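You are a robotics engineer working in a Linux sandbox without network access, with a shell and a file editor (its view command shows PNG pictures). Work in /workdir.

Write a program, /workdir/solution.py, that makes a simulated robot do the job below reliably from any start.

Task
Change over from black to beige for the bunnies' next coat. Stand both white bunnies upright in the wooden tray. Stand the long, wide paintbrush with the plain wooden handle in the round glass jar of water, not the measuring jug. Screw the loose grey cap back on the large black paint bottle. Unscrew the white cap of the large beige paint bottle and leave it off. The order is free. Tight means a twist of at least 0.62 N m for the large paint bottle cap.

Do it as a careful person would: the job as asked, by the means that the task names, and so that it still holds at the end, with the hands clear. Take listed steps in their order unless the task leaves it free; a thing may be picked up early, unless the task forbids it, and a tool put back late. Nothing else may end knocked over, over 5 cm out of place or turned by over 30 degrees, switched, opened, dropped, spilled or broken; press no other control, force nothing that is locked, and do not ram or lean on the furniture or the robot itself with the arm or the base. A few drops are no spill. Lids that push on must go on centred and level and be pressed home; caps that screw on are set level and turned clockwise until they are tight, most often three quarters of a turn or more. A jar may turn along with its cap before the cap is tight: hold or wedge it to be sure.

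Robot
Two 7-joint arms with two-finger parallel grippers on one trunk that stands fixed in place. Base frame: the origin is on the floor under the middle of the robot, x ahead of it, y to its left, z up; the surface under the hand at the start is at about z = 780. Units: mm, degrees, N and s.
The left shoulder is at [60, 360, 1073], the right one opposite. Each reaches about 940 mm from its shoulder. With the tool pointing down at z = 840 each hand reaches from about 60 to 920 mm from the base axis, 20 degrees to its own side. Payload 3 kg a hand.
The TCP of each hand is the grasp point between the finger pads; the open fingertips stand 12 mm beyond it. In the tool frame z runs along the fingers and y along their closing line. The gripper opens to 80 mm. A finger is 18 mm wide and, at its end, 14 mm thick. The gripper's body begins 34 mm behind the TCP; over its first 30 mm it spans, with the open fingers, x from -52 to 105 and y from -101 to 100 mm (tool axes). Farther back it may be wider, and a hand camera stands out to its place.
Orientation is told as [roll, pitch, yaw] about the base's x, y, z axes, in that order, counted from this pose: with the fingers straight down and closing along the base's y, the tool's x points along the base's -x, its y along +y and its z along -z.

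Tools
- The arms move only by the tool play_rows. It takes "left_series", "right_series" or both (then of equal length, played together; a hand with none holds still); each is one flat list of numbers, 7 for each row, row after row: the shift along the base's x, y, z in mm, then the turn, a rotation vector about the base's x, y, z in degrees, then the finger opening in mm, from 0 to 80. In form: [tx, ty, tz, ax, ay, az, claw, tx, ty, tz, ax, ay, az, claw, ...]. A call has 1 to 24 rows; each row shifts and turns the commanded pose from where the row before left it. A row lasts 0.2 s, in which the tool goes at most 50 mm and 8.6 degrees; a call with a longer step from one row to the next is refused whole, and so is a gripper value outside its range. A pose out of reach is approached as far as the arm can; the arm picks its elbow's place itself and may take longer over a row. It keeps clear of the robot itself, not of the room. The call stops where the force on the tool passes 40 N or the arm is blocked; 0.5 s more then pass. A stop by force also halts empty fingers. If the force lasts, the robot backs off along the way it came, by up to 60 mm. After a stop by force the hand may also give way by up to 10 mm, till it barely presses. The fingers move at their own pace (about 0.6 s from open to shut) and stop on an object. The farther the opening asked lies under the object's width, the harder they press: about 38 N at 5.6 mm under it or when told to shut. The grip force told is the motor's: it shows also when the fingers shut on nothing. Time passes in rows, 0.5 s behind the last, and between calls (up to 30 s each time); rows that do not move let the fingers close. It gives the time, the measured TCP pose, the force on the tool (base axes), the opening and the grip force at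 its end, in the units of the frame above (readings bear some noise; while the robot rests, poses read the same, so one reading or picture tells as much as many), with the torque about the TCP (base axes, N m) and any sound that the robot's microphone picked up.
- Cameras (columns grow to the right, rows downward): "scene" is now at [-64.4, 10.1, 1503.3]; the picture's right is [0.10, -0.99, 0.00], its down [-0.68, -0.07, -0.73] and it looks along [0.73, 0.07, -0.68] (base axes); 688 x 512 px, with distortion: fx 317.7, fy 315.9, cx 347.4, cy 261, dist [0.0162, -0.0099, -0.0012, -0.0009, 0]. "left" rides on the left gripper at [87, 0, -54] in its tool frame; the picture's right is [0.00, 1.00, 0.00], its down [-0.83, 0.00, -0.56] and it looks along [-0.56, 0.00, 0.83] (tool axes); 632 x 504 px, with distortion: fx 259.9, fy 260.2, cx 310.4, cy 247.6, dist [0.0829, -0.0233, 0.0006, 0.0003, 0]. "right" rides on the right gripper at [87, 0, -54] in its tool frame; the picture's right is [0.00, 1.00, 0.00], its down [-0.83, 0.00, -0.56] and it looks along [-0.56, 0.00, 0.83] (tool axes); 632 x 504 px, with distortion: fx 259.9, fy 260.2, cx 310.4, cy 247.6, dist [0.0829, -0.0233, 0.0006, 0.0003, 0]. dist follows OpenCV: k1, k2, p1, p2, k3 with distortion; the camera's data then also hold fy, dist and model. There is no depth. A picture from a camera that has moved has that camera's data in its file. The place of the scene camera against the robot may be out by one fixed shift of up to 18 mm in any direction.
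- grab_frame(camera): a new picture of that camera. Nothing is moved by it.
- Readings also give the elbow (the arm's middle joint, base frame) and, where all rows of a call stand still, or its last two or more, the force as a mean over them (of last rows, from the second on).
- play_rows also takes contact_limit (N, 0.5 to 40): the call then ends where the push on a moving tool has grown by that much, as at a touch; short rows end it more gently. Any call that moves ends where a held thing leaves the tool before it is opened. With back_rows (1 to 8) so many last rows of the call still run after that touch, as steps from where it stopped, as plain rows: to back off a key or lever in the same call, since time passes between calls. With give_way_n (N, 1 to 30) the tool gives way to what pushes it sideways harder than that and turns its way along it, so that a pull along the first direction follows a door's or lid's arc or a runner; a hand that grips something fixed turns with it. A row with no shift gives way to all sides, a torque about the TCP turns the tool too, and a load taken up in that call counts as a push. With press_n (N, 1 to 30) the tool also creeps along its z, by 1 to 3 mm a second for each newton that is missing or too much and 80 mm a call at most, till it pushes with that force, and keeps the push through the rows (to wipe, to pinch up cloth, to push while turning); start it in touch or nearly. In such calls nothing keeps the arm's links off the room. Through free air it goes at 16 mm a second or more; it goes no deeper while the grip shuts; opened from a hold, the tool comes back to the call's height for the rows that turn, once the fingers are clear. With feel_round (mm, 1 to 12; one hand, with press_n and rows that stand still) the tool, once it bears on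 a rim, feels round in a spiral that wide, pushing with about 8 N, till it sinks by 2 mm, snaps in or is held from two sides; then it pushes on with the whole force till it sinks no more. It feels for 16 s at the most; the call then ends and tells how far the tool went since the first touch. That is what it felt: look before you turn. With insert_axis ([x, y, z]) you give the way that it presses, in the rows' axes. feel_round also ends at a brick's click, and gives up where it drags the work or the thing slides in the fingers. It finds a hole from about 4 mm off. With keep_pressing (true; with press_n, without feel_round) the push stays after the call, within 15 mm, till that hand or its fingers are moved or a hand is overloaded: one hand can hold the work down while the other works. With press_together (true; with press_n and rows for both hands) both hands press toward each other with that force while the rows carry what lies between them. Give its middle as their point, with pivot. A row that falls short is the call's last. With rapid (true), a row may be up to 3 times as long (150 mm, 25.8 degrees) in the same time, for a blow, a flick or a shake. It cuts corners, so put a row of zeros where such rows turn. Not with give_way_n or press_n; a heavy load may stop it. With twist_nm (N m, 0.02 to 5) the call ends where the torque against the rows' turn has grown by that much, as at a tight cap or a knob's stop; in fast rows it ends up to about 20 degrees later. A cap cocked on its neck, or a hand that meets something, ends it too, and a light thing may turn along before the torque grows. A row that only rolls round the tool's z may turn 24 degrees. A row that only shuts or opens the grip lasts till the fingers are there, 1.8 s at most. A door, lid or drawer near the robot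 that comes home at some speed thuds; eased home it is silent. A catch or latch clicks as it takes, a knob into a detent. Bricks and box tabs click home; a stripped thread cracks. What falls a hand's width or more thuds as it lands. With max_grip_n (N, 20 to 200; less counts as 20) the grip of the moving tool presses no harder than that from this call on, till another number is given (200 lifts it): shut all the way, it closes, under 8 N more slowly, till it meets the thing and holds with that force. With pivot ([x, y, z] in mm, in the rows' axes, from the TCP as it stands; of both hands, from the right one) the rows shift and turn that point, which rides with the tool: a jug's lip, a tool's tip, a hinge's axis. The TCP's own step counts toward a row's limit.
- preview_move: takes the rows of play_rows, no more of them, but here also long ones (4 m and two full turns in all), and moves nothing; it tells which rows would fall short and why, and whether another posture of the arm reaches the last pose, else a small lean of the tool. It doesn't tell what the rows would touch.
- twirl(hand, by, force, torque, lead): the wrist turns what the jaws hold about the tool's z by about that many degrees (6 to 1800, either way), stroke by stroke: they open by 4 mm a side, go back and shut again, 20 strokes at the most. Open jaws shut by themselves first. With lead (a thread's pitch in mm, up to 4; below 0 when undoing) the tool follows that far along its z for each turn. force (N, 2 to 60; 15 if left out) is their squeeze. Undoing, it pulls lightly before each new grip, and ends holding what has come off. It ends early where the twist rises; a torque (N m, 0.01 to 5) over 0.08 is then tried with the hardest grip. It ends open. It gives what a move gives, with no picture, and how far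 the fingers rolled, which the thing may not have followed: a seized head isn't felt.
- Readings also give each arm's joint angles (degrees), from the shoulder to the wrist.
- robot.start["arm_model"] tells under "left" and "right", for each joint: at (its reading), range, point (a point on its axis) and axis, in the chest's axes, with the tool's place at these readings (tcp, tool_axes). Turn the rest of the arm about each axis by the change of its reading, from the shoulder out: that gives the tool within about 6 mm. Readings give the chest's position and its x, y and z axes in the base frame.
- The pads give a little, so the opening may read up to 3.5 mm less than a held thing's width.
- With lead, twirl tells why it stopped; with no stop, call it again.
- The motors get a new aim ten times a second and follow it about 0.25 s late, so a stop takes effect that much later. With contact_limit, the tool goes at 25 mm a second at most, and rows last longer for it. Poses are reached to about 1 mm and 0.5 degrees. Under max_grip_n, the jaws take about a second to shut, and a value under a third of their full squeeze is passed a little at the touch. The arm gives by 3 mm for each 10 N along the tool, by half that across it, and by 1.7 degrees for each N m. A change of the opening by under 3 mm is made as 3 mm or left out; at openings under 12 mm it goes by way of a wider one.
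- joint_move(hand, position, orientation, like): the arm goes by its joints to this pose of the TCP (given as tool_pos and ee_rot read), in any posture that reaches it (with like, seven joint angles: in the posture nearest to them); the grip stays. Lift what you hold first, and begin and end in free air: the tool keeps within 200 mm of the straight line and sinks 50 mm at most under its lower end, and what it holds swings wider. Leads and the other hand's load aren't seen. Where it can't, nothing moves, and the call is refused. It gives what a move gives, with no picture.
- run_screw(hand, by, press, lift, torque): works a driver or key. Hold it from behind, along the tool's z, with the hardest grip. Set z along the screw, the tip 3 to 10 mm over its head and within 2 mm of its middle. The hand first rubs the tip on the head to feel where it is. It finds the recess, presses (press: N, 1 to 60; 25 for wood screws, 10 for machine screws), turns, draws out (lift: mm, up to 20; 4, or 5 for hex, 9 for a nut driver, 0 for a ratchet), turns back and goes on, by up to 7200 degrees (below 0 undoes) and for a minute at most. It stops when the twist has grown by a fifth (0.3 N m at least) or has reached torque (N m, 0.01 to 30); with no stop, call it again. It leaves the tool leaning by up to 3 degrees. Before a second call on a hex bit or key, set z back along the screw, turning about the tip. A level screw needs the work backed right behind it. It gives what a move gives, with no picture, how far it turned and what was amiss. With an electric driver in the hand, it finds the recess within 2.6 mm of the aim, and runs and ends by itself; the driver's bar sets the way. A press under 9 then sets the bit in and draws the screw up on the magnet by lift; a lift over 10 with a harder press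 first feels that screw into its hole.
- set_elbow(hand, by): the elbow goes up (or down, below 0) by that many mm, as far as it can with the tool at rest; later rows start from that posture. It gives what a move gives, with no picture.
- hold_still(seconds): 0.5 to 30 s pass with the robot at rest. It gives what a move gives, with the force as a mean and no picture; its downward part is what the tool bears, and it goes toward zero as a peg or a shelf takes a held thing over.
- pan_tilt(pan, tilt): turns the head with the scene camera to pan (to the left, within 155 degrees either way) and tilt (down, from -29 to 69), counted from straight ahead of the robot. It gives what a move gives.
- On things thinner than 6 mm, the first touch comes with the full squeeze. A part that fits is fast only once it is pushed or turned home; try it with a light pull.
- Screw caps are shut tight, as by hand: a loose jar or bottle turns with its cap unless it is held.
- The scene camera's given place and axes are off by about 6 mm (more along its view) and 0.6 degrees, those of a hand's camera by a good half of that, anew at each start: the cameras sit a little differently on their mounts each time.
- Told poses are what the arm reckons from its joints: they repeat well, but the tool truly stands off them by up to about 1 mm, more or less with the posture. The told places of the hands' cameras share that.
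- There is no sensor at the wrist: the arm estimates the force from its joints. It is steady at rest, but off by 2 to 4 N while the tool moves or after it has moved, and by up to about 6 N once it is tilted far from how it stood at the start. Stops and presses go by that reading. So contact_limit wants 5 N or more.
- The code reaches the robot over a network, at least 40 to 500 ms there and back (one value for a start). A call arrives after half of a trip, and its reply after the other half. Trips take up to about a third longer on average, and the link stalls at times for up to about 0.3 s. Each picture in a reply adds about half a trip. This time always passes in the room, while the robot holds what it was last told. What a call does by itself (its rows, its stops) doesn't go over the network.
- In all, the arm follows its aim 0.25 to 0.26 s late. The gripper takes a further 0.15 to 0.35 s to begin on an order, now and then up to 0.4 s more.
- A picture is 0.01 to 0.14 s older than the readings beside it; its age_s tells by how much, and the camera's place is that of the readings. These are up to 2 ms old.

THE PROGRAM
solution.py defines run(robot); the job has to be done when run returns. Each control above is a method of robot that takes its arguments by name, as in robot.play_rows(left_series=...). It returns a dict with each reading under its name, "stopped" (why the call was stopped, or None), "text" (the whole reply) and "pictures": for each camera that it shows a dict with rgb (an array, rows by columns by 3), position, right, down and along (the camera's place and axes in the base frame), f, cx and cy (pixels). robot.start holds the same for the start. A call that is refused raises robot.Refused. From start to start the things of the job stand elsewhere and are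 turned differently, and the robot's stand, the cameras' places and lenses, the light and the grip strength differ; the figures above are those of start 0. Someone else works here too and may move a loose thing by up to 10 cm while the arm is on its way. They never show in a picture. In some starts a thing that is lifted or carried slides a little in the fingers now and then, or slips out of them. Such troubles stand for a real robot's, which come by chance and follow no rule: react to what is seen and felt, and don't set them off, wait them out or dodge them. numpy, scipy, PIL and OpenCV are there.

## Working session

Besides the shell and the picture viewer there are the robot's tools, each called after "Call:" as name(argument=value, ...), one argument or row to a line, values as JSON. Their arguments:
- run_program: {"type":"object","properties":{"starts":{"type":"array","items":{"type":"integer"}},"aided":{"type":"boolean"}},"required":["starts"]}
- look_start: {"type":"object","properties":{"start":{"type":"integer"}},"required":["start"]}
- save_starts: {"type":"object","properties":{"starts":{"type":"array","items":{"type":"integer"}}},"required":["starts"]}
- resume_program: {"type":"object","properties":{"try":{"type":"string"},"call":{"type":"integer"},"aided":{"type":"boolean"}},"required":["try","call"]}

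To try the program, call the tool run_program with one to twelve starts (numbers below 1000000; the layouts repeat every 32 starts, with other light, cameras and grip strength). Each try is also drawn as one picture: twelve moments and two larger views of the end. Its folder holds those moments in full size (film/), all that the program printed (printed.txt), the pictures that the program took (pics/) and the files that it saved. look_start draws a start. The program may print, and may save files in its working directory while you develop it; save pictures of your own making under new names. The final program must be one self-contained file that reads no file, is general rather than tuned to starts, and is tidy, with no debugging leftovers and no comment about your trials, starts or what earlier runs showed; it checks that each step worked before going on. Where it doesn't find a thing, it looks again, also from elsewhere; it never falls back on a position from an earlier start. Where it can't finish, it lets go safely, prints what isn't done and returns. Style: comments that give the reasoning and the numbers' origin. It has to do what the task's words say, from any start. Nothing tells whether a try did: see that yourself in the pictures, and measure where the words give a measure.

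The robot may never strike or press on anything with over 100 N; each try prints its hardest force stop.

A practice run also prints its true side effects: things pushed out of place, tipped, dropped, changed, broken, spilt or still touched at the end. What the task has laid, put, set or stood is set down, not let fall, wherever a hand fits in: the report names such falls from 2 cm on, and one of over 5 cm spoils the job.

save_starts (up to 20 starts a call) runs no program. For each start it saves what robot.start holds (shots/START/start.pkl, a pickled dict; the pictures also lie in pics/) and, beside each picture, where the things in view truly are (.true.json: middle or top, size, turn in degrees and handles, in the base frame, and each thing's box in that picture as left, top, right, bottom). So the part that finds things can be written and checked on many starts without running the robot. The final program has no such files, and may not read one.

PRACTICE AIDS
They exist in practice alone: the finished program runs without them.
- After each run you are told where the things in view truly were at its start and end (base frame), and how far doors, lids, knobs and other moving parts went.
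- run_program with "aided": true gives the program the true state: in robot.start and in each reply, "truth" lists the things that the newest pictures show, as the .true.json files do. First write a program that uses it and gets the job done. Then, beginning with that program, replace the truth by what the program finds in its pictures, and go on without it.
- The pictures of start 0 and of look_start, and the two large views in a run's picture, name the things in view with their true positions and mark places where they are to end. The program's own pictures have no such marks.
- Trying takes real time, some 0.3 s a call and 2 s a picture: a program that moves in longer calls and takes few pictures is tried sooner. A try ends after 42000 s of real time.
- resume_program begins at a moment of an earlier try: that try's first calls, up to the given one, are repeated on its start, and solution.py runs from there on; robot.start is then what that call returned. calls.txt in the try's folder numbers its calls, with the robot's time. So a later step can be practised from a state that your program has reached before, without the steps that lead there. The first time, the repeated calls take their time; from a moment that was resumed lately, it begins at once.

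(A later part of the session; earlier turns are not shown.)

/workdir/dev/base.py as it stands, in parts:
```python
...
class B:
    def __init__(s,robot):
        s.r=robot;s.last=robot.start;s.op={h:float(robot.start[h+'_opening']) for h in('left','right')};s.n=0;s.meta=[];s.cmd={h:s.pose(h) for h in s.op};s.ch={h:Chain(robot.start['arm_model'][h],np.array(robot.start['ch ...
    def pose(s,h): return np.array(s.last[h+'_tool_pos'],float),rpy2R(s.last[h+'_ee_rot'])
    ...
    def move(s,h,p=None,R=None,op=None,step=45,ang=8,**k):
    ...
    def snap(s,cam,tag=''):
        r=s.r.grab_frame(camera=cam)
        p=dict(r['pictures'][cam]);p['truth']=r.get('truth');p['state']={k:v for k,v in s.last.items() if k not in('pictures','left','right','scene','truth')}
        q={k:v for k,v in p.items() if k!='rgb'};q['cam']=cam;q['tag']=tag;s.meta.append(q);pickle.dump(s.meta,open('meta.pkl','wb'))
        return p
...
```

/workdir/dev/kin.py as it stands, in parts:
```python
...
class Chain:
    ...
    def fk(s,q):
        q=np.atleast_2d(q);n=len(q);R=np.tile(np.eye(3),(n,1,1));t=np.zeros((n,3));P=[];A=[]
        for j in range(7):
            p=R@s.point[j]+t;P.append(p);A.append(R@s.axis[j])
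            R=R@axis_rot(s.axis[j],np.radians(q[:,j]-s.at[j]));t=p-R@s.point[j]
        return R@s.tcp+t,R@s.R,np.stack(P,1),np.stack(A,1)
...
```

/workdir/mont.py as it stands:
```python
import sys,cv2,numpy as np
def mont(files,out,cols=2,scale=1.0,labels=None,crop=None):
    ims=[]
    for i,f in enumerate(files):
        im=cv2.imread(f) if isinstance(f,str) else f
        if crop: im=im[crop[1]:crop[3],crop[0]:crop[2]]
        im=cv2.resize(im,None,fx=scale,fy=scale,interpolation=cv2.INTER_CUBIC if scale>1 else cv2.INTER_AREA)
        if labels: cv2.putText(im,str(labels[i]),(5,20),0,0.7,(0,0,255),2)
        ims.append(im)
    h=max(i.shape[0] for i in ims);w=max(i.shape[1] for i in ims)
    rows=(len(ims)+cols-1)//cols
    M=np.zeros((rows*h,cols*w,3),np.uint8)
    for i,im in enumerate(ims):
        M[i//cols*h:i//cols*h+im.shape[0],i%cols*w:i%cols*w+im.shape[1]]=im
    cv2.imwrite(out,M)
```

Call:
run_program(
  starts=[5,11],
  aided=true,
)

```text
start 5: the program ran to its end; ended at 93 s after 71 calls; force stops 0; side effects: none; picture: runs/007_start5/film.png
truly, at the start (base frame, mm): bunny figurine middle [517.0, 263.0, 810.0], turned -72.0 degrees; wooden tray top [339.0, 423.0, 785.0], turned 103.0 degrees; bunny figurine middle [672.0, 135.0, 792.0], turned -52.0 degrees; wide flat paintbrush middle [535.0, -256.0, 785.0], turned 82.0 degrees; rinse jar middle [302.0, -138.0, 828.0], turned -124.0 degrees; large paint bottle middle [577.0, -48.0, 851.0], turned -113.0 degrees; large paint bottle middle [298.0, -11.0, 851.0], turned 110.0 degrees; paint cup middle [645.0, -195.0, 798.0], turned -90.0 degrees; paint cup middle [625.0, -270.0, 798.0], turned -90.0 degrees; small paint bottle cap middle [810.0, -315.0, 865.0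], turned -76.0 degrees; paint cup middle [663.0, -118.0, 798.0], turned -90.0 degrees; small paint bottle cap middle [818.0, -383.0, 865.0], turned -91.0 degrees; small paint bottle middle [810.0, -315.0, 823.0], turned -76.0 degrees; wooden stir stick middle [725.0, -350.0, 781.0], turned -86.0 degrees; banding wheel plate middle [600.0, 495.0, 820.0], turned to 0.0 degrees (shut 0.0, open 360.0); large paint bottle cap middle [420.0, -150.0, 792.0], turned -90.0 degrees
truly, at the end (base frame, mm): bunny figurine middle [517.0, 263.0, 810.0], turned -72.0 degrees; wooden tray top [339.0, 423.0, 785.0], turned 103.0 degrees; bunny figurine middle [672.0, 135.0, 792.0], turned -52.0 degrees; wide flat paintbrush middle [535.0, -256.0, 785.0], turned 82.0 degrees; rinse jar middle [302.0, -138.0, 828.0], turned -124.0 degrees; large paint bottle middle [577.0, -48.0, 851.0], turned -113.0 degrees; large paint bottle middle [298.0, -11.0, 851.0], turned 110.0 degrees; banding wheel plate middle [600.0, 495.0, 820.0], turned to 0.0 degrees (shut 0.0, open 360.0); wooden tray middle [339.0, 423.0, 791.0], turned 103.0 degrees; banding wheel middle [600.0, 495.0, 797.0], turned -90.0 degrees; cleaning rag middle [583.0, -587.0, 781.0], its own corners [[491.0, -508.0, 781.0], [503.0, -675.0, 781.0], [670.0, -664.0, 783.0], [658.0, -498.0, 781.0]], 100% lying open; fine paintbrush middle [753.0, -529.0, 862.0], turned 153.0 degrees; small flat paintbrush middle [772.0, -549.0, 866.0], turned -98.0 degrees; craft dryer middle [630.0, 694.0, 809.0], turned -135.0 degrees; medium flat paintbrush middle [789.0, -516.0, 875.0], turned 23.0 degrees
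truly, parts that move: banding wheel plate turns from 0 (shut) to 360 (open) degrees: 0 at the start, 0 to 0 on the way, 0 at the end; craft dryer switch slides from 0 (shut) to 12 (open) mm: 0 at the start, 0 to 0 on the way, 0 at the end
short left (660, 520, 1110) [ 567.5  522.2 1109. ]
short right (660, 520, 1110) [ 566.1 -521.2 1111.2]
27

start 11: the program ran to its end; ended at 104 s after 71 calls; force stops 0; side effects: none; picture: runs/007_start11/film.png
truly, at the start (base frame, mm): bunny figurine middle [840.0, 209.0, 810.0], turned 27.0 degrees; wooden tray top [497.0, 571.0, 785.0], turned 62.0 degrees; bunny figurine middle [736.0, 132.0, 810.0], turned -7.0 degrees; wide flat paintbrush middle [685.0, -206.0, 785.0], turned 82.0 degrees; rinse jar middle [566.0, -193.0, 828.0], turned -97.0 degrees; large paint bottle middle [727.0, 2.0, 851.0], turned -113.0 degrees; large paint bottle middle [513.0, -27.0, 851.0], turned 28.0 degrees; large paint bottle cap middle [513.0, -27.0, 919.0], turned 28.0 degrees; large paint bottle cap middle [570.0, -100.0, 792.0], turned -90.0 degrees; paint cup middle [775.0, -220.0, 798.0], turned -90.0 degrees; paint cup middle [795.0, -145.0, 798.0], turned -90.0 degrees; paint cup middle [813.0, -68.0, 798.0], turned -90.0 degrees; lower palette sheet middle [777.0, 190.0, 780.0], its own corners [[655.0, 326.0, 783.0], [668.0, 61.0, 781.0], [892.0, 59.0, 780.0], [885.0, 339.0, 786.0]], 100% lying open; upper palette sheet middle [781.0, 183.0, 781.0], its own corners [[654.0, 320.0, 783.0], [685.0, 36.0, 786.0], [899.0, 46.0, 785.0], [884.0, 338.0, 787.0]], 100% lying open
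truly, at the end (base frame, mm): bunny figurine middle [840.0, 209.0, 810.0], turned 27.0 degrees; wooden tray top [497.0, 571.0, 785.0], turned 62.0 degrees; bunny figurine middle [736.0, 132.0, 810.0], turned -7.0 degrees; wide flat paintbrush middle [685.0, -206.0, 785.0], turned 82.0 degrees; rinse jar middle [566.0, -193.0, 828.0], turned -97.0 degrees; large paint bottle middle [727.0, 2.0, 851.0], turned -113.0 degrees; large paint bottle middle [513.0, -27.0, 851.0], turned 28.0 degrees; wooden tray middle [497.0, 571.0, 791.0], turned 62.0 degrees
truly, parts that move: banding wheel plate turns from 0 (shut) to 360 (open) degrees: 0 at the start, 0 to 0 on the way, 0 at the end; glue gun trigger turns from 0 (shut) to 22 (open) degrees: -0 at the start, -0 to -0 on the way, -0 at the end; craft dryer switch slides from 0 (shut) to 12 (open) mm: 0 at the start, 0 to 0 on the way, 0 at the end
24
```

```bash
cd /workdir; cat > dev/data.py <<'E'
import glob,pickle,cv2,os,numpy as np
def load(run):
    meta=pickle.load(open(run+'/meta.pkl','rb'))
    fs=[f for f in sorted(glob.glob(run+'/pics/*.png'),key=lambda f:int(os.path.basename(f).split('_')[0])) if not os.path.basename(f).startswith('000_')]
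    assert len(fs)==len(meta),(len(fs),len(meta))
    for m,f in zip(meta,fs): m['rgb']=cv2.imread(f)[...,::-1].copy();m['file']=f
    return meta
E
python3 -c "
import sys;sys.path[:0]=['.','dev']
from mont import *;from data import *
M=load('runs/007_start11')
mont([m['rgb'][...,::-1] for m in M[:8]],'v/m0.png',cols=4,scale=.8)
"; cat runs/007_start11/printed.txt
```

```text
24
```

View /workdir/v/m0.png

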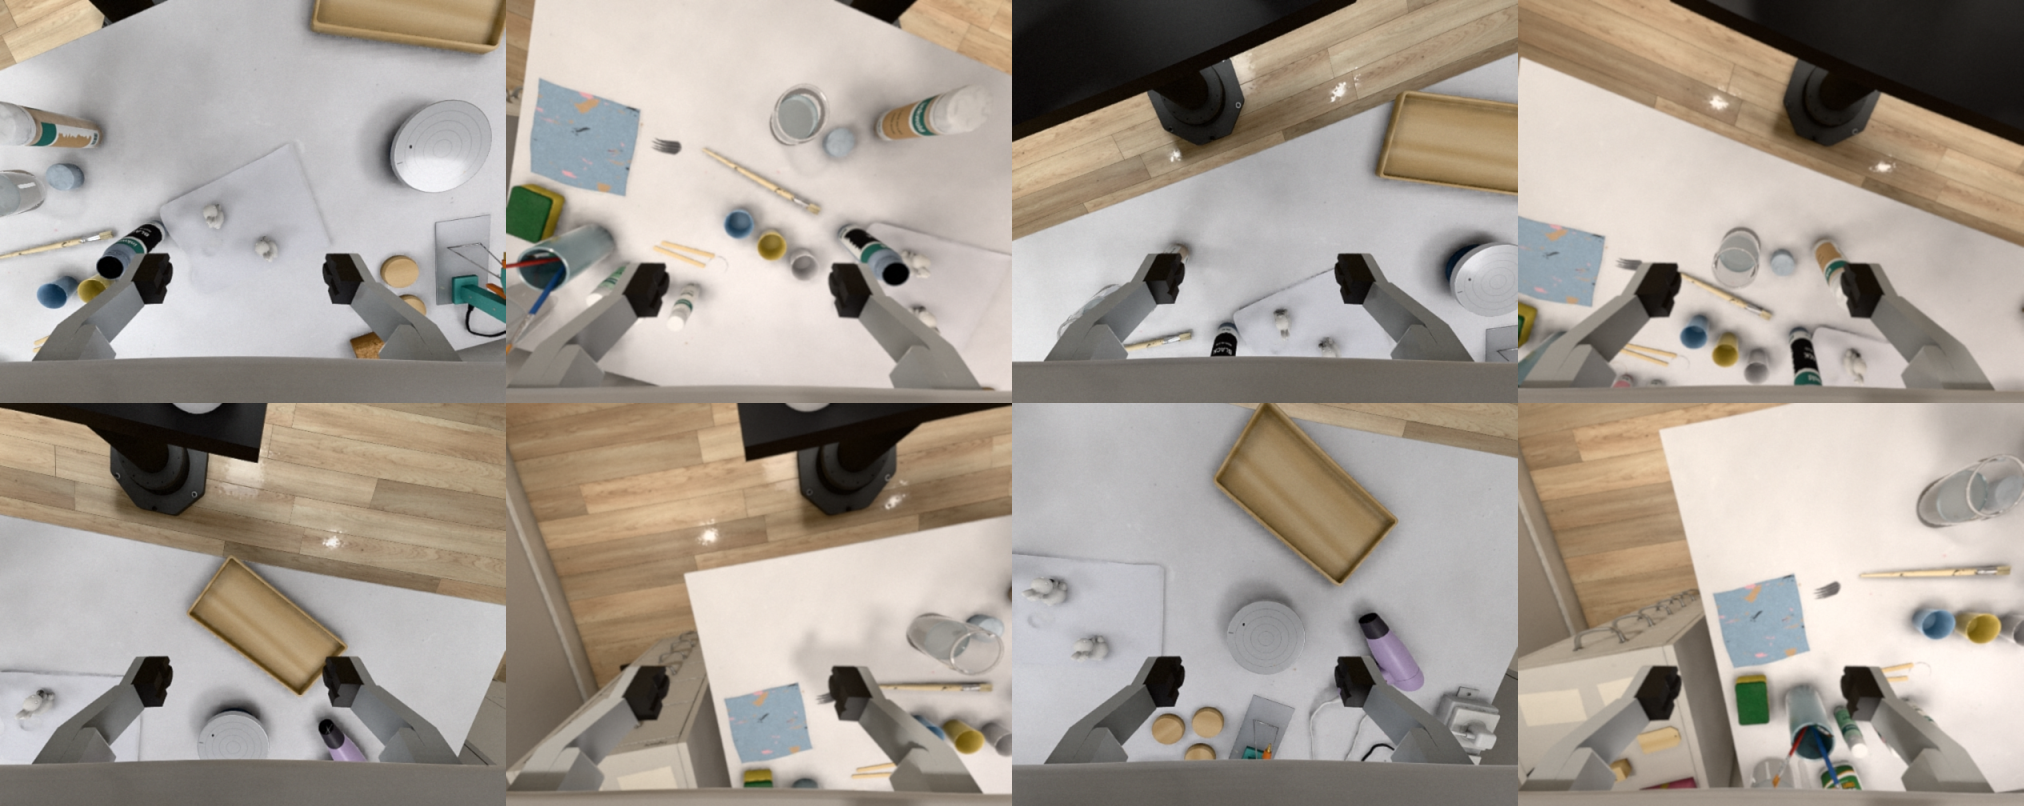

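```bash
cd /workdir; python3 -c "
import sys;sys.path[:0]=['.','dev']
from data import *
M=load('runs/007_start5')
print(M[6]['state']['text']);print(M[8]['state']['text'][:200])
M=load('runs/007_start11')
print(M[6]['state']['text'][:700])
"; head -16 runs/007_start5/calls.txt;head -16 runs/007_start11/calls.txt | tail -8
```

```text
time: 11.6
left_tool_pos: [567.5, 522.2, 1109.0]
left_ee_rot: [0.1, 22.3, 10.1]
left_ft_force: [-2.0, 2.4, -0.4]
left_torque: [-0.11, -0.32, -0.12]
left_opening: 80.0
left_grip_force: 0.0
left_joint angles: [-5.9, 10.6, -11.8, 96.9, -0.9, 94.8, -7.7]
left_elbow: [195.0, 391.1, 1369.0]
right_tool_pos: [566.1, -521.2, 1111.2]
right_ee_rot: [0.1, 21.6, -10.3]
right_ft_force: [0.6, -0.5, 1.5]
right_torque: [0.06, 0.1, -0.06]
right_opening: 80.0
right_grip_force: 0.1
right_joint angles: [-6.2, 9.7, -11.4, 97.7, -0.8, 94.2, -7.5]
right_elbow: [191.1, -391.1, 1371.0]
left joints allow a turn about the tool's z of: [200.0, -130.0]
right joints allow a turn about the tool's z of: [130.0, -200.0]
the right wrist leant on something, up to 160 N
chest position: [-0.1, 0.1, 1072.9]
chest axes: [[1.0, 0.0001, 0.0003], [-0.0001, 1.0, -0.0001], [-0.0003, 0.0001, 1.0]]
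head pan, tilt: [13.9, 50.5]
hardest press of base, trunk or arm so far: 75 N
stops so far: 1
stopped in row 6 (right hand): the arm was blocked (hand on something outside); the commanded pose is now the measured one
time: 17.9
left_tool_pos: [520.1, 261.5, 966.0]
left_ee_rot: [-0.1, -0.3, -12.2]
left_ft_force: [-0.8, 0.5, 1.1]
left_torque: [-0.1, -0.23, -0.06]
left_opening: 80.0
left_grip_force: 0.1
left_joint an
time: 12.0
left_tool_pos: [659.9, 518.6, 1109.2]
left_ee_rot: [-0.1, 22.0, 10.0]
left_ft_force: [0.4, -0.2, -1.1]
left_torque: [0.06, 0.11, 0.01]
left_opening: 79.9
left_grip_force: 0.0
left_joint angles: [-7.8, 28.9, -9.1, 70.0, 2.0, 103.3, -6.6]
left_elbow: [280.1, 402.9, 1309.8]
right_tool_pos: [660.3, -518.8, 1109.3]
right_ee_rot: [-0.1, 21.9, -9.8]
right_ft_force: [1.8, 1.2, 0.3]
right_torque: [-0.14, 0.14, 0.18]
right_opening: 79.9
right_grip_force: 0.0
right_joint angles: [-6.6, 29.0, -10.8, 70.0, 2.5, 103.2, -7.1]
right_elbow: [281.0, -401.1, 1310.2]
left joints allow a turn about the tool's z of: [210.0, -130.0]
right joints allow a turn about the tool's z of: [130.0, -210.0]
chest 
1 2.3 s play_rows
2 2.5 s grab_frame
3 2.7 s grab_frame
4 5.7 s play_rows
5 5.8 s grab_frame
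6 6.1 s grab_frame
7 9.3 s play_rows
8 9.5 s grab_frame
9 9.7 s grab_frame
10 11.6 s play_rows
11 11.8 s grab_frame
12 12.1 s grab_frame
13 14.0 s play_rows
14 15.3 s play_rows
15 17.9 s play_rows
16 18.1 s grab_frame
9 9.8 s grab_frame
10 12.0 s play_rows
11 12.2 s grab_frame
12 12.5 s grab_frame
13 15.3 s play_rows
14 17.4 s play_rows
15 20.2 s play_rows
16 20.4 s grab_frame
```

```bash
cd /workdir; cat > dev/e6.py <<'E'
def run(robot):
    b=B(robot)
    for h,s in(('left',1),('right',-1)):
        b.move(h,[400,s*200,1000])
    for pan,tilt in [(-50,10),(50,10),(0,10)]:
        robot.pan_tilt(pan=pan,tilt=tilt);b.snap('scene')
E
cat dev/base.py dev/kin.py dev/e6.py > solution.py
```

```text
(no output)
```

Call:
run_program(
  starts=[12,22],
)

```text
start 12: the program crashed; ended at 0 s after 1 calls; force stops 0; side effects: none; picture: runs/008_start12/film.png
truly, at the start (base frame, mm): bunny figurine middle [584.0, -27.0, 810.0], turned 32.0 degrees; wooden tray top [327.0, 323.0, 785.0], turned 114.0 degrees; bunny figurine middle [538.0, 136.0, 810.0], turned -173.0 degrees; wide flat paintbrush middle [535.0, -356.0, 785.0], turned 82.0 degrees; rinse jar middle [362.0, -442.0, 828.0], turned -91.0 degrees; large paint bottle middle [577.0, -148.0, 851.0], turned -112.0 degrees; large paint bottle middle [334.0, -19.0, 851.0], turned 103.0 degrees; paint cup middle [625.0, -370.0, 798.0], turned -90.0 degrees; large paint bottle cap middle [334.0, -19.0, 919.0], turned 103.0 degrees; paint cup middle [645.0, -295.0, 798.0], turned -90.0 degrees; large paint bottle cap middle [420.0, -250.0, 792.0], turned -90.0 degrees; small paint bottle cap middle [810.0, -415.0, 865.0], turned -76.0 degrees; fine paintbrush middle [753.0, -629.0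, 862.0], turned 153.0 degrees; wooden stir stick middle [725.0, -450.0, 781.0], turned -86.0 degrees; small paint bottle cap middle [818.0, -483.0, 865.0], turned -91.0 degrees; lower palette sheet middle [627.0, 40.0, 780.0], its own corners [[505.0, 176.0, 782.0], [518.0, -89.0, 781.0], [742.0, -91.0, 780.0], [735.0, 190.0, 786.0]], 100% lying open
truly, at the end (base frame, mm): bunny figurine middle [584.0, -27.0, 810.0], turned 32.0 degrees; wooden tray top [327.0, 323.0, 785.0], turned 114.0 degrees; bunny figurine middle [538.0, 136.0, 810.0], turned -173.0 degrees; wide flat paintbrush middle [535.0, -356.0, 785.0], turned 82.0 degrees; rinse jar middle [362.0, -442.0, 828.0], turned -91.0 degrees; large paint bottle middle [577.0, -148.0, 851.0], turned -112.0 degrees; large paint bottle middle [334.0, -19.0, 851.0], turned 103.0 degrees; paint cup middle [625.0, -370.0, 798.0], turned -90.0 degrees; large paint bottle cap middle [334.0, -19.0, 919.0], turned 103.0 degrees; paint cup middle [645.0, -295.0, 798.0], turned -90.0 degrees; large paint bottle cap middle [420.0, -250.0, 792.0], turned -90.0 degrees; small paint bottle cap middle [810.0, -415.0, 865.0], turned -76.0 degrees; fine paintbrush middle [753.0, -629.0, 862.0], turned 153.0 degrees; wooden stir stick middle [725.0, -450.0, 781.0], turned -86.0 degrees; small paint bottle cap middle [818.0, -483.0, 865.0], turned -91.0 degrees; lower palette sheet middle [627.0, 40.0, 780.0], its own corners [[505.0, 176.0, 782.0], [518.0, -89.0, 781.0], [742.0, -91.0, 780.0], [735.0, 190.0, 786.0]], 100% lying open
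Traceback (most recent call last):
  File "solution.py", line 95, in run
    b.move(h,[400,s*200,1000])
    ~~~~~~^^^^^^^^^^^^^^^^^^^^
  File "solution.py", line 27, in move
    r=s.call('play_rows',**{h+'_series':row*m},**k)
  File "solution.py", line 15, in call
    r=getattr(s.r,name)(**k)
Refused: 80.1 is not a number from 0 to 80

start 22: the program ran to its end; ended at 12 s after 8 calls; force stops 0; side effects: none; picture: runs/008_start22/film.png
truly, at the start (base frame, mm): bunny figurine middle [691.0, 277.0, 810.0], turned 90.0 degrees; wooden tray top [460.0, 450.0, 785.0], turned -90.0 degrees; bunny figurine middle [750.0, 218.0, 810.0], turned 91.0 degrees; wide flat paintbrush middle [635.0, -156.0, 785.0], turned 82.0 degrees; rinse jar middle [500.0, -210.0, 828.0], turned -90.0 degrees; large paint bottle middle [677.0, 52.0, 851.0], turned -113.0 degrees; large paint bottle middle [480.0, 140.0, 851.0], turned -90.0 degrees; large paint bottle cap middle [480.0, 140.0, 919.0], turned -90.0 degrees; lower palette sheet middle [727.0, 240.0, 780.0], its own corners [[605.0, 376.0, 783.0], [618.0, 111.0, 781.0], [842.0, 109.0, 780.0], [835.0, 389.0, 786.0]], 100% lying open; wooden tray middle [460.0, 450.0, 791.0], turned -90.0 degrees; upper palette sheet middle [731.0, 233.0, 781.0], its own corners [[604.0, 370.0, 783.0], [635.0, 86.0, 786.0], [849.0, 96.0, 785.0], [834.0, 388.0, 787.0]], 100% lying open; banding wheel plate middle [700.0, 595.0, 820.0], turned to 0.0 degrees (shut 0.0, open 360.0); large paint bottle cap middle [520.0, -50.0, 792.0], turned -90.0 degrees; banding wheel middle [700.0, 595.0, 797.0], turned -90.0 degrees; paint cup middle [725.0, -170.0, 798.0], turned -90.0 degrees; paint cup middle [745.0, -95.0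, 798.0], turned -90.0 degrees
truly, at the end (base frame, mm): bunny figurine middle [691.0, 277.0, 810.0], turned 90.0 degrees; bunny figurine middle [750.0, 218.0, 810.0], turned 91.0 degrees; wide flat paintbrush middle [635.0, -156.0, 785.0], turned 82.0 degrees; rinse jar middle [500.0, -210.0, 828.0], turned -90.0 degrees; large paint bottle middle [677.0, 52.0, 851.0], turned -113.0 degrees; large paint bottle middle [480.0, 140.0, 851.0], turned -90.0 degrees; large paint bottle cap middle [480.0, 140.0, 919.0], turned -90.0 degrees; large paint bottle cap middle [520.0, -50.0, 792.0], turned -90.0 degrees; wooden tray middle [460.0, 450.0, 791.0], turned -90.0 degrees; paint cup middle [725.0, -170.0, 798.0], turned -90.0 degrees; lower palette sheet middle [727.0, 240.0, 780.0], its own corners [[605.0, 376.0, 783.0], [618.0, 111.0, 781.0], [842.0, 109.0, 780.0], [835.0, 389.0, 786.0]], 100% lying open; upper palette sheet middle [731.0, 233.0, 781.0], its own corners [[604.0, 370.0, 783.0], [635.0, 86.0, 786.0], [849.0, 96.0, 785.0], [834.0, 388.0, 787.0]], 100% lying open; paint cup middle [745.0, -95.0, 798.0], turned -90.0 degrees
truly, parts that move: banding wheel plate turns from 0 (shut) to 360 (open) degrees: 0 at the start, 0 to 0 on the way, 0 at the end
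```

```bash
cd /workdir; python3 -c "
import sys;sys.path[:0]=['.','dev']
from mont import *;from data import *
M=load('runs/008_start12')+load('runs/008_start22')
mont([m['rgb'][...,::-1] for m in M],'v/m0.png',cols=3)
"
```

```text
Traceback (most recent call last):
  File "<string>", line 4, in <module>
    M=load('runs/008_start12')+load('runs/008_start22')
      ~~~~^^^^^^^^^^^^^^^^^^^^
  File "/workdir/dev/data.py", line 3, in load
    meta=pickle.load(open(run+'/meta.pkl','rb'))
                     ~~~~^^^^^^^^^^^^^^^^^^^^^^
FileNotFoundError: [Errno 2] No such file or directory: 'runs/008_start12/meta.pkl'
```

View /workdir/v/m0.png

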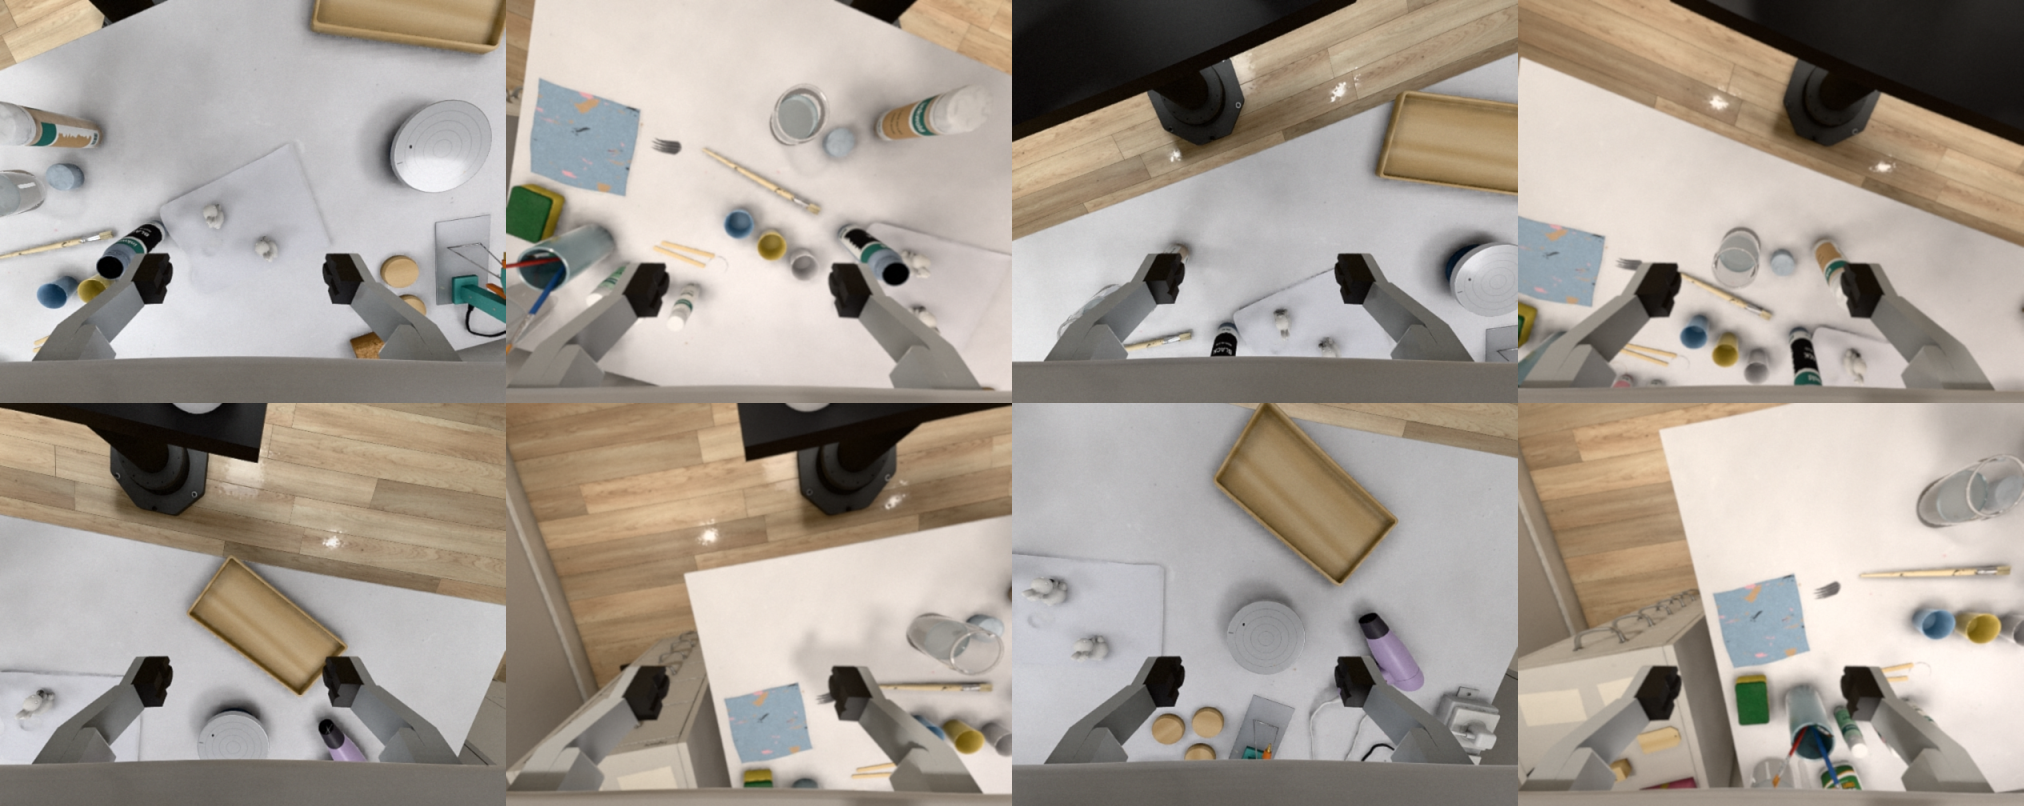

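```bash
cd /workdir; sed -i "s/float(robot.start\[h+'_opening'\])/80.0/" dev/base.py; cat dev/base.py dev/kin.py dev/e6.py > solution.py
```

```text
(no output)
```

Call:
run_program(
  starts=[12],
  aided=true,
)

```text
start 12: the program ran to its end; ended at 10 s after 8 calls; force stops 0; side effects: none; picture: runs/009_start12/film.png
truly, at the start (base frame, mm): bunny figurine middle [584.0, -27.0, 810.0], turned 32.0 degrees; wooden tray top [327.0, 323.0, 785.0], turned 114.0 degrees; bunny figurine middle [538.0, 136.0, 810.0], turned -173.0 degrees; wide flat paintbrush middle [535.0, -356.0, 785.0], turned 82.0 degrees; rinse jar middle [362.0, -442.0, 828.0], turned -91.0 degrees; large paint bottle middle [577.0, -148.0, 851.0], turned -112.0 degrees; large paint bottle middle [334.0, -19.0, 851.0], turned 103.0 degrees; paint cup middle [625.0, -370.0, 798.0], turned -90.0 degrees; large paint bottle cap middle [334.0, -19.0, 919.0], turned 103.0 degrees; paint cup middle [645.0, -295.0, 798.0], turned -90.0 degrees; large paint bottle cap middle [420.0, -250.0, 792.0], turned -90.0 degrees; small paint bottle cap middle [810.0, -415.0, 865.0], turned -76.0 degrees; fine paintbrush middle [753.0, -629.0, 862.0], turned 153.0 degrees; wooden stir stick middle [725.0, -450.0, 781.0], turned -86.0 degrees; small paint bottle cap middle [818.0, -483.0, 865.0], turned -91.0 degrees; lower palette sheet middle [627.0, 40.0, 780.0], its own corners [[505.0, 176.0, 782.0], [518.0, -89.0, 781.0], [742.0, -91.0, 780.0], [735.0, 190.0, 786.0]], 100% lying open
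truly, at the end (base frame, mm): bunny figurine middle [584.0, -27.0, 810.0], turned 32.0 degrees; bunny figurine middle [538.0, 136.0, 810.0], turned -173.0 degrees; wide flat paintbrush middle [535.0, -356.0, 785.0], turned 82.0 degrees; rinse jar middle [362.0, -442.0, 828.0], turned -91.0 degrees; large paint bottle middle [577.0, -148.0, 851.0], turned -112.0 degrees; large paint bottle middle [334.0, -19.0, 851.0], turned 103.0 degrees; large paint bottle cap middle [334.0, -19.0, 919.0], turned 103.0 degrees; large paint bottle cap middle [420.0, -250.0, 792.0], turned -90.0 degrees; wooden tray middle [327.0, 323.0, 791.0], turned 114.0 degrees; banding wheel plate middle [600.0, 395.0, 820.0], turned to 0.0 degrees (shut 0.0, open 360.0); paint cup middle [645.0, -295.0, 798.0], turned -90.0 degrees; paint cup middle [663.0, -218.0, 798.0], turned -90.0 degrees; paint cup middle [625.0, -370.0, 798.0], turned -90.0 degrees; lower palette sheet middle [627.0, 40.0, 780.0], its own corners [[505.0, 176.0, 782.0], [518.0, -89.0, 781.0], [742.0, -91.0, 780.0], [735.0, 190.0, 786.0]], 100% lying open; upper palette sheet middle [631.0, 33.0, 781.0], its own corners [[504.0, 170.0, 782.0], [535.0, -113.0, 786.0], [749.0, -104.0, 785.0], [734.0, 188.0, 787.0]], 100% lying open
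truly, parts that move: banding wheel plate turns from 0 (shut) to 360 (open) degrees: 0 at the start, 0 to 0 on the way, 0 at the end
```

```bash
cd /workdir; python3 -c "
import sys;sys.path[:0]=['.','dev']
from mont import *;from data import *
M=load('runs/009_start12')+load('runs/008_start22')
mont([m['rgb'][...,::-1] for m in M],'v/m0.png',cols=3)
"
```

```text
(no output)
```

View /workdir/v/m0.png

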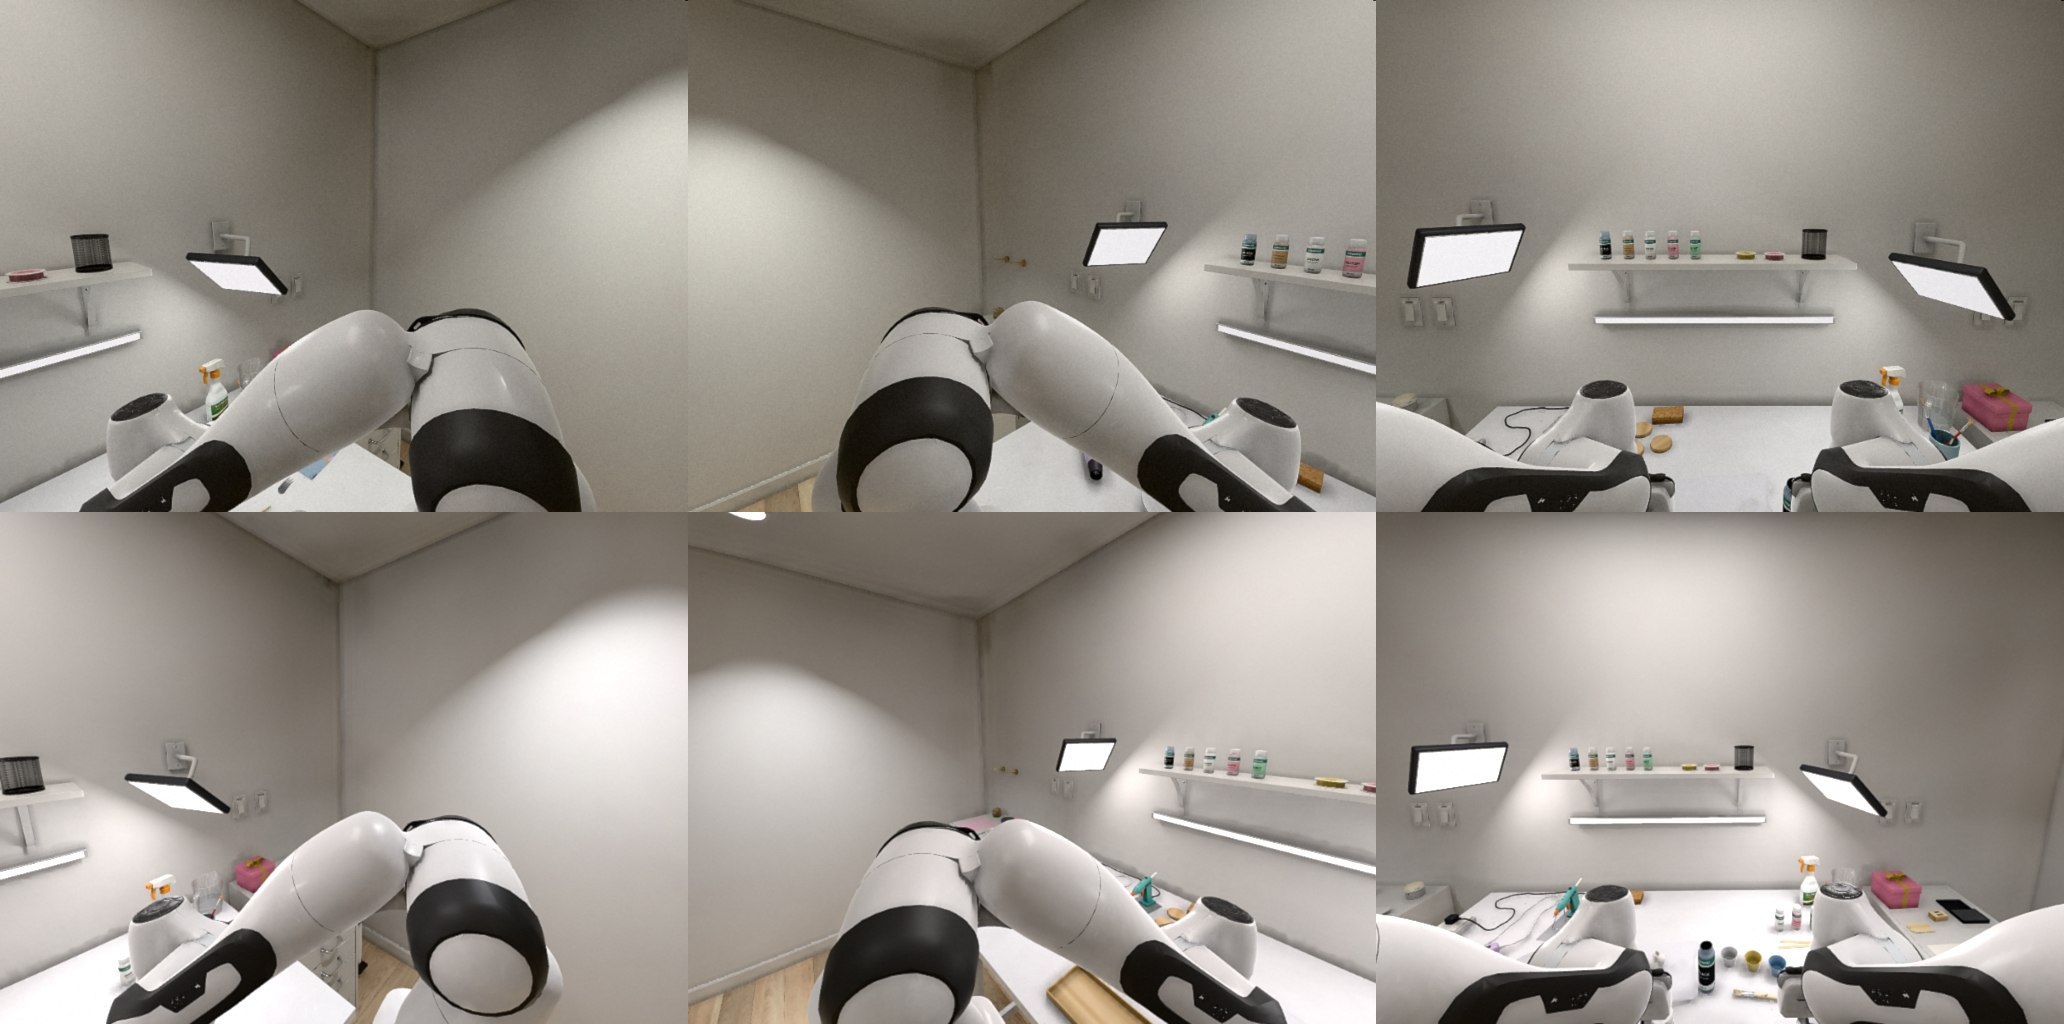

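```bash
cd /workdir; cat > dev/t.py <<'E'
import sys;sys.path[:0]=['.','dev']
from data import *;from cam import *
A=Cam(load('runs/009_start12')[2]);B=Cam(load('runs/008_start22')[2])
A.C-=[0,-50,0];B.C-=[100,150,0]
for n,a,b in [('R',(513,255),(425,254)),('R',(604,267),(477,265)),('R',(638,318),(510,301)),('R',(524,281),(436,274)),('L',(39,231),(35,234)),('L',(149,225),(131,231)),('L',(140,268),(126,265)),('L',(31,288),(33,281)),('shelf',(192,266),(165,265)),('shelf',(481,266),(397,265)),('bar',(219,321),(194,309)),('bar',(457,321),(389,308))]:
    ra,rb=A.ray([a])[0],B.ray([b])[0]
    t=np.linalg.lstsq(np.c_[ra,-rb],B.C-A.C,rcond=None)[0]
    print(n,(A.C+t[0]*ra).round(),(B.C+t[1]*rb).round())
exec(open('dev/base.py').read());exec(open('dev/kin.py').read())
st=pickle.load(open('shots/5/start.pkl','rb'))
c=Chain(st['arm_model']['right'],np.array(st['chest position']))
t,R,P,Ax=c.fk([-6.2, 9.7, -11.4, 97.7, -0.8, 94.2, -7.5]);print(t,P[0].round()-[0,50,0],Ax[0].round(2))
E
python3 dev/t.py
```

```text
R [ 890. -448. 1419.] [ 889. -448. 1412.]
R [ 668. -542. 1426.] [ 665. -542. 1411.]
R [ 706. -678. 1287.] [ 706. -677. 1284.]
R [ 914. -502. 1333.] [ 913. -502. 1328.]
L [ 524.  606. 1521.] [ 523.  606. 1515.]
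L [ 751.  549. 1518.] [ 750.  548. 1508.]
L [ 793.  613. 1398.] [ 791.  613. 1387.]
L [ 608.  726. 1391.] [ 603.  727. 1377.]
shelf [ 753.  452. 1412.] [ 749.  452. 1395.]
shelf [ 839. -332. 1395.] [ 836. -332. 1379.]
bar [ 917.  463. 1199.] [ 910.  465. 1183.]
bar [1007. -335. 1164.] [1004. -334. 1153.]
[[ 566.37378318 -520.72641147 1111.33698386]] [[  60. -410. 1073.]
 [  60. -410. 1073.]
 [ 113. -416. 1384.]
 [ 190. -440. 1371.]
 [ 563. -559. 1336.]
 [ 563. -559. 1336.]
 [ 602. -577. 1204.]] [[ 0.    0.    1.  ]
 [ 0.11  0.99  0.  ]
 [ 0.17 -0.02  0.99]
 [ 0.3   0.95 -0.03]
 [ 0.91 -0.3  -0.3 ]
 [ 0.3   0.95 -0.05]
 [-0.36  0.07 -0.93]]
```

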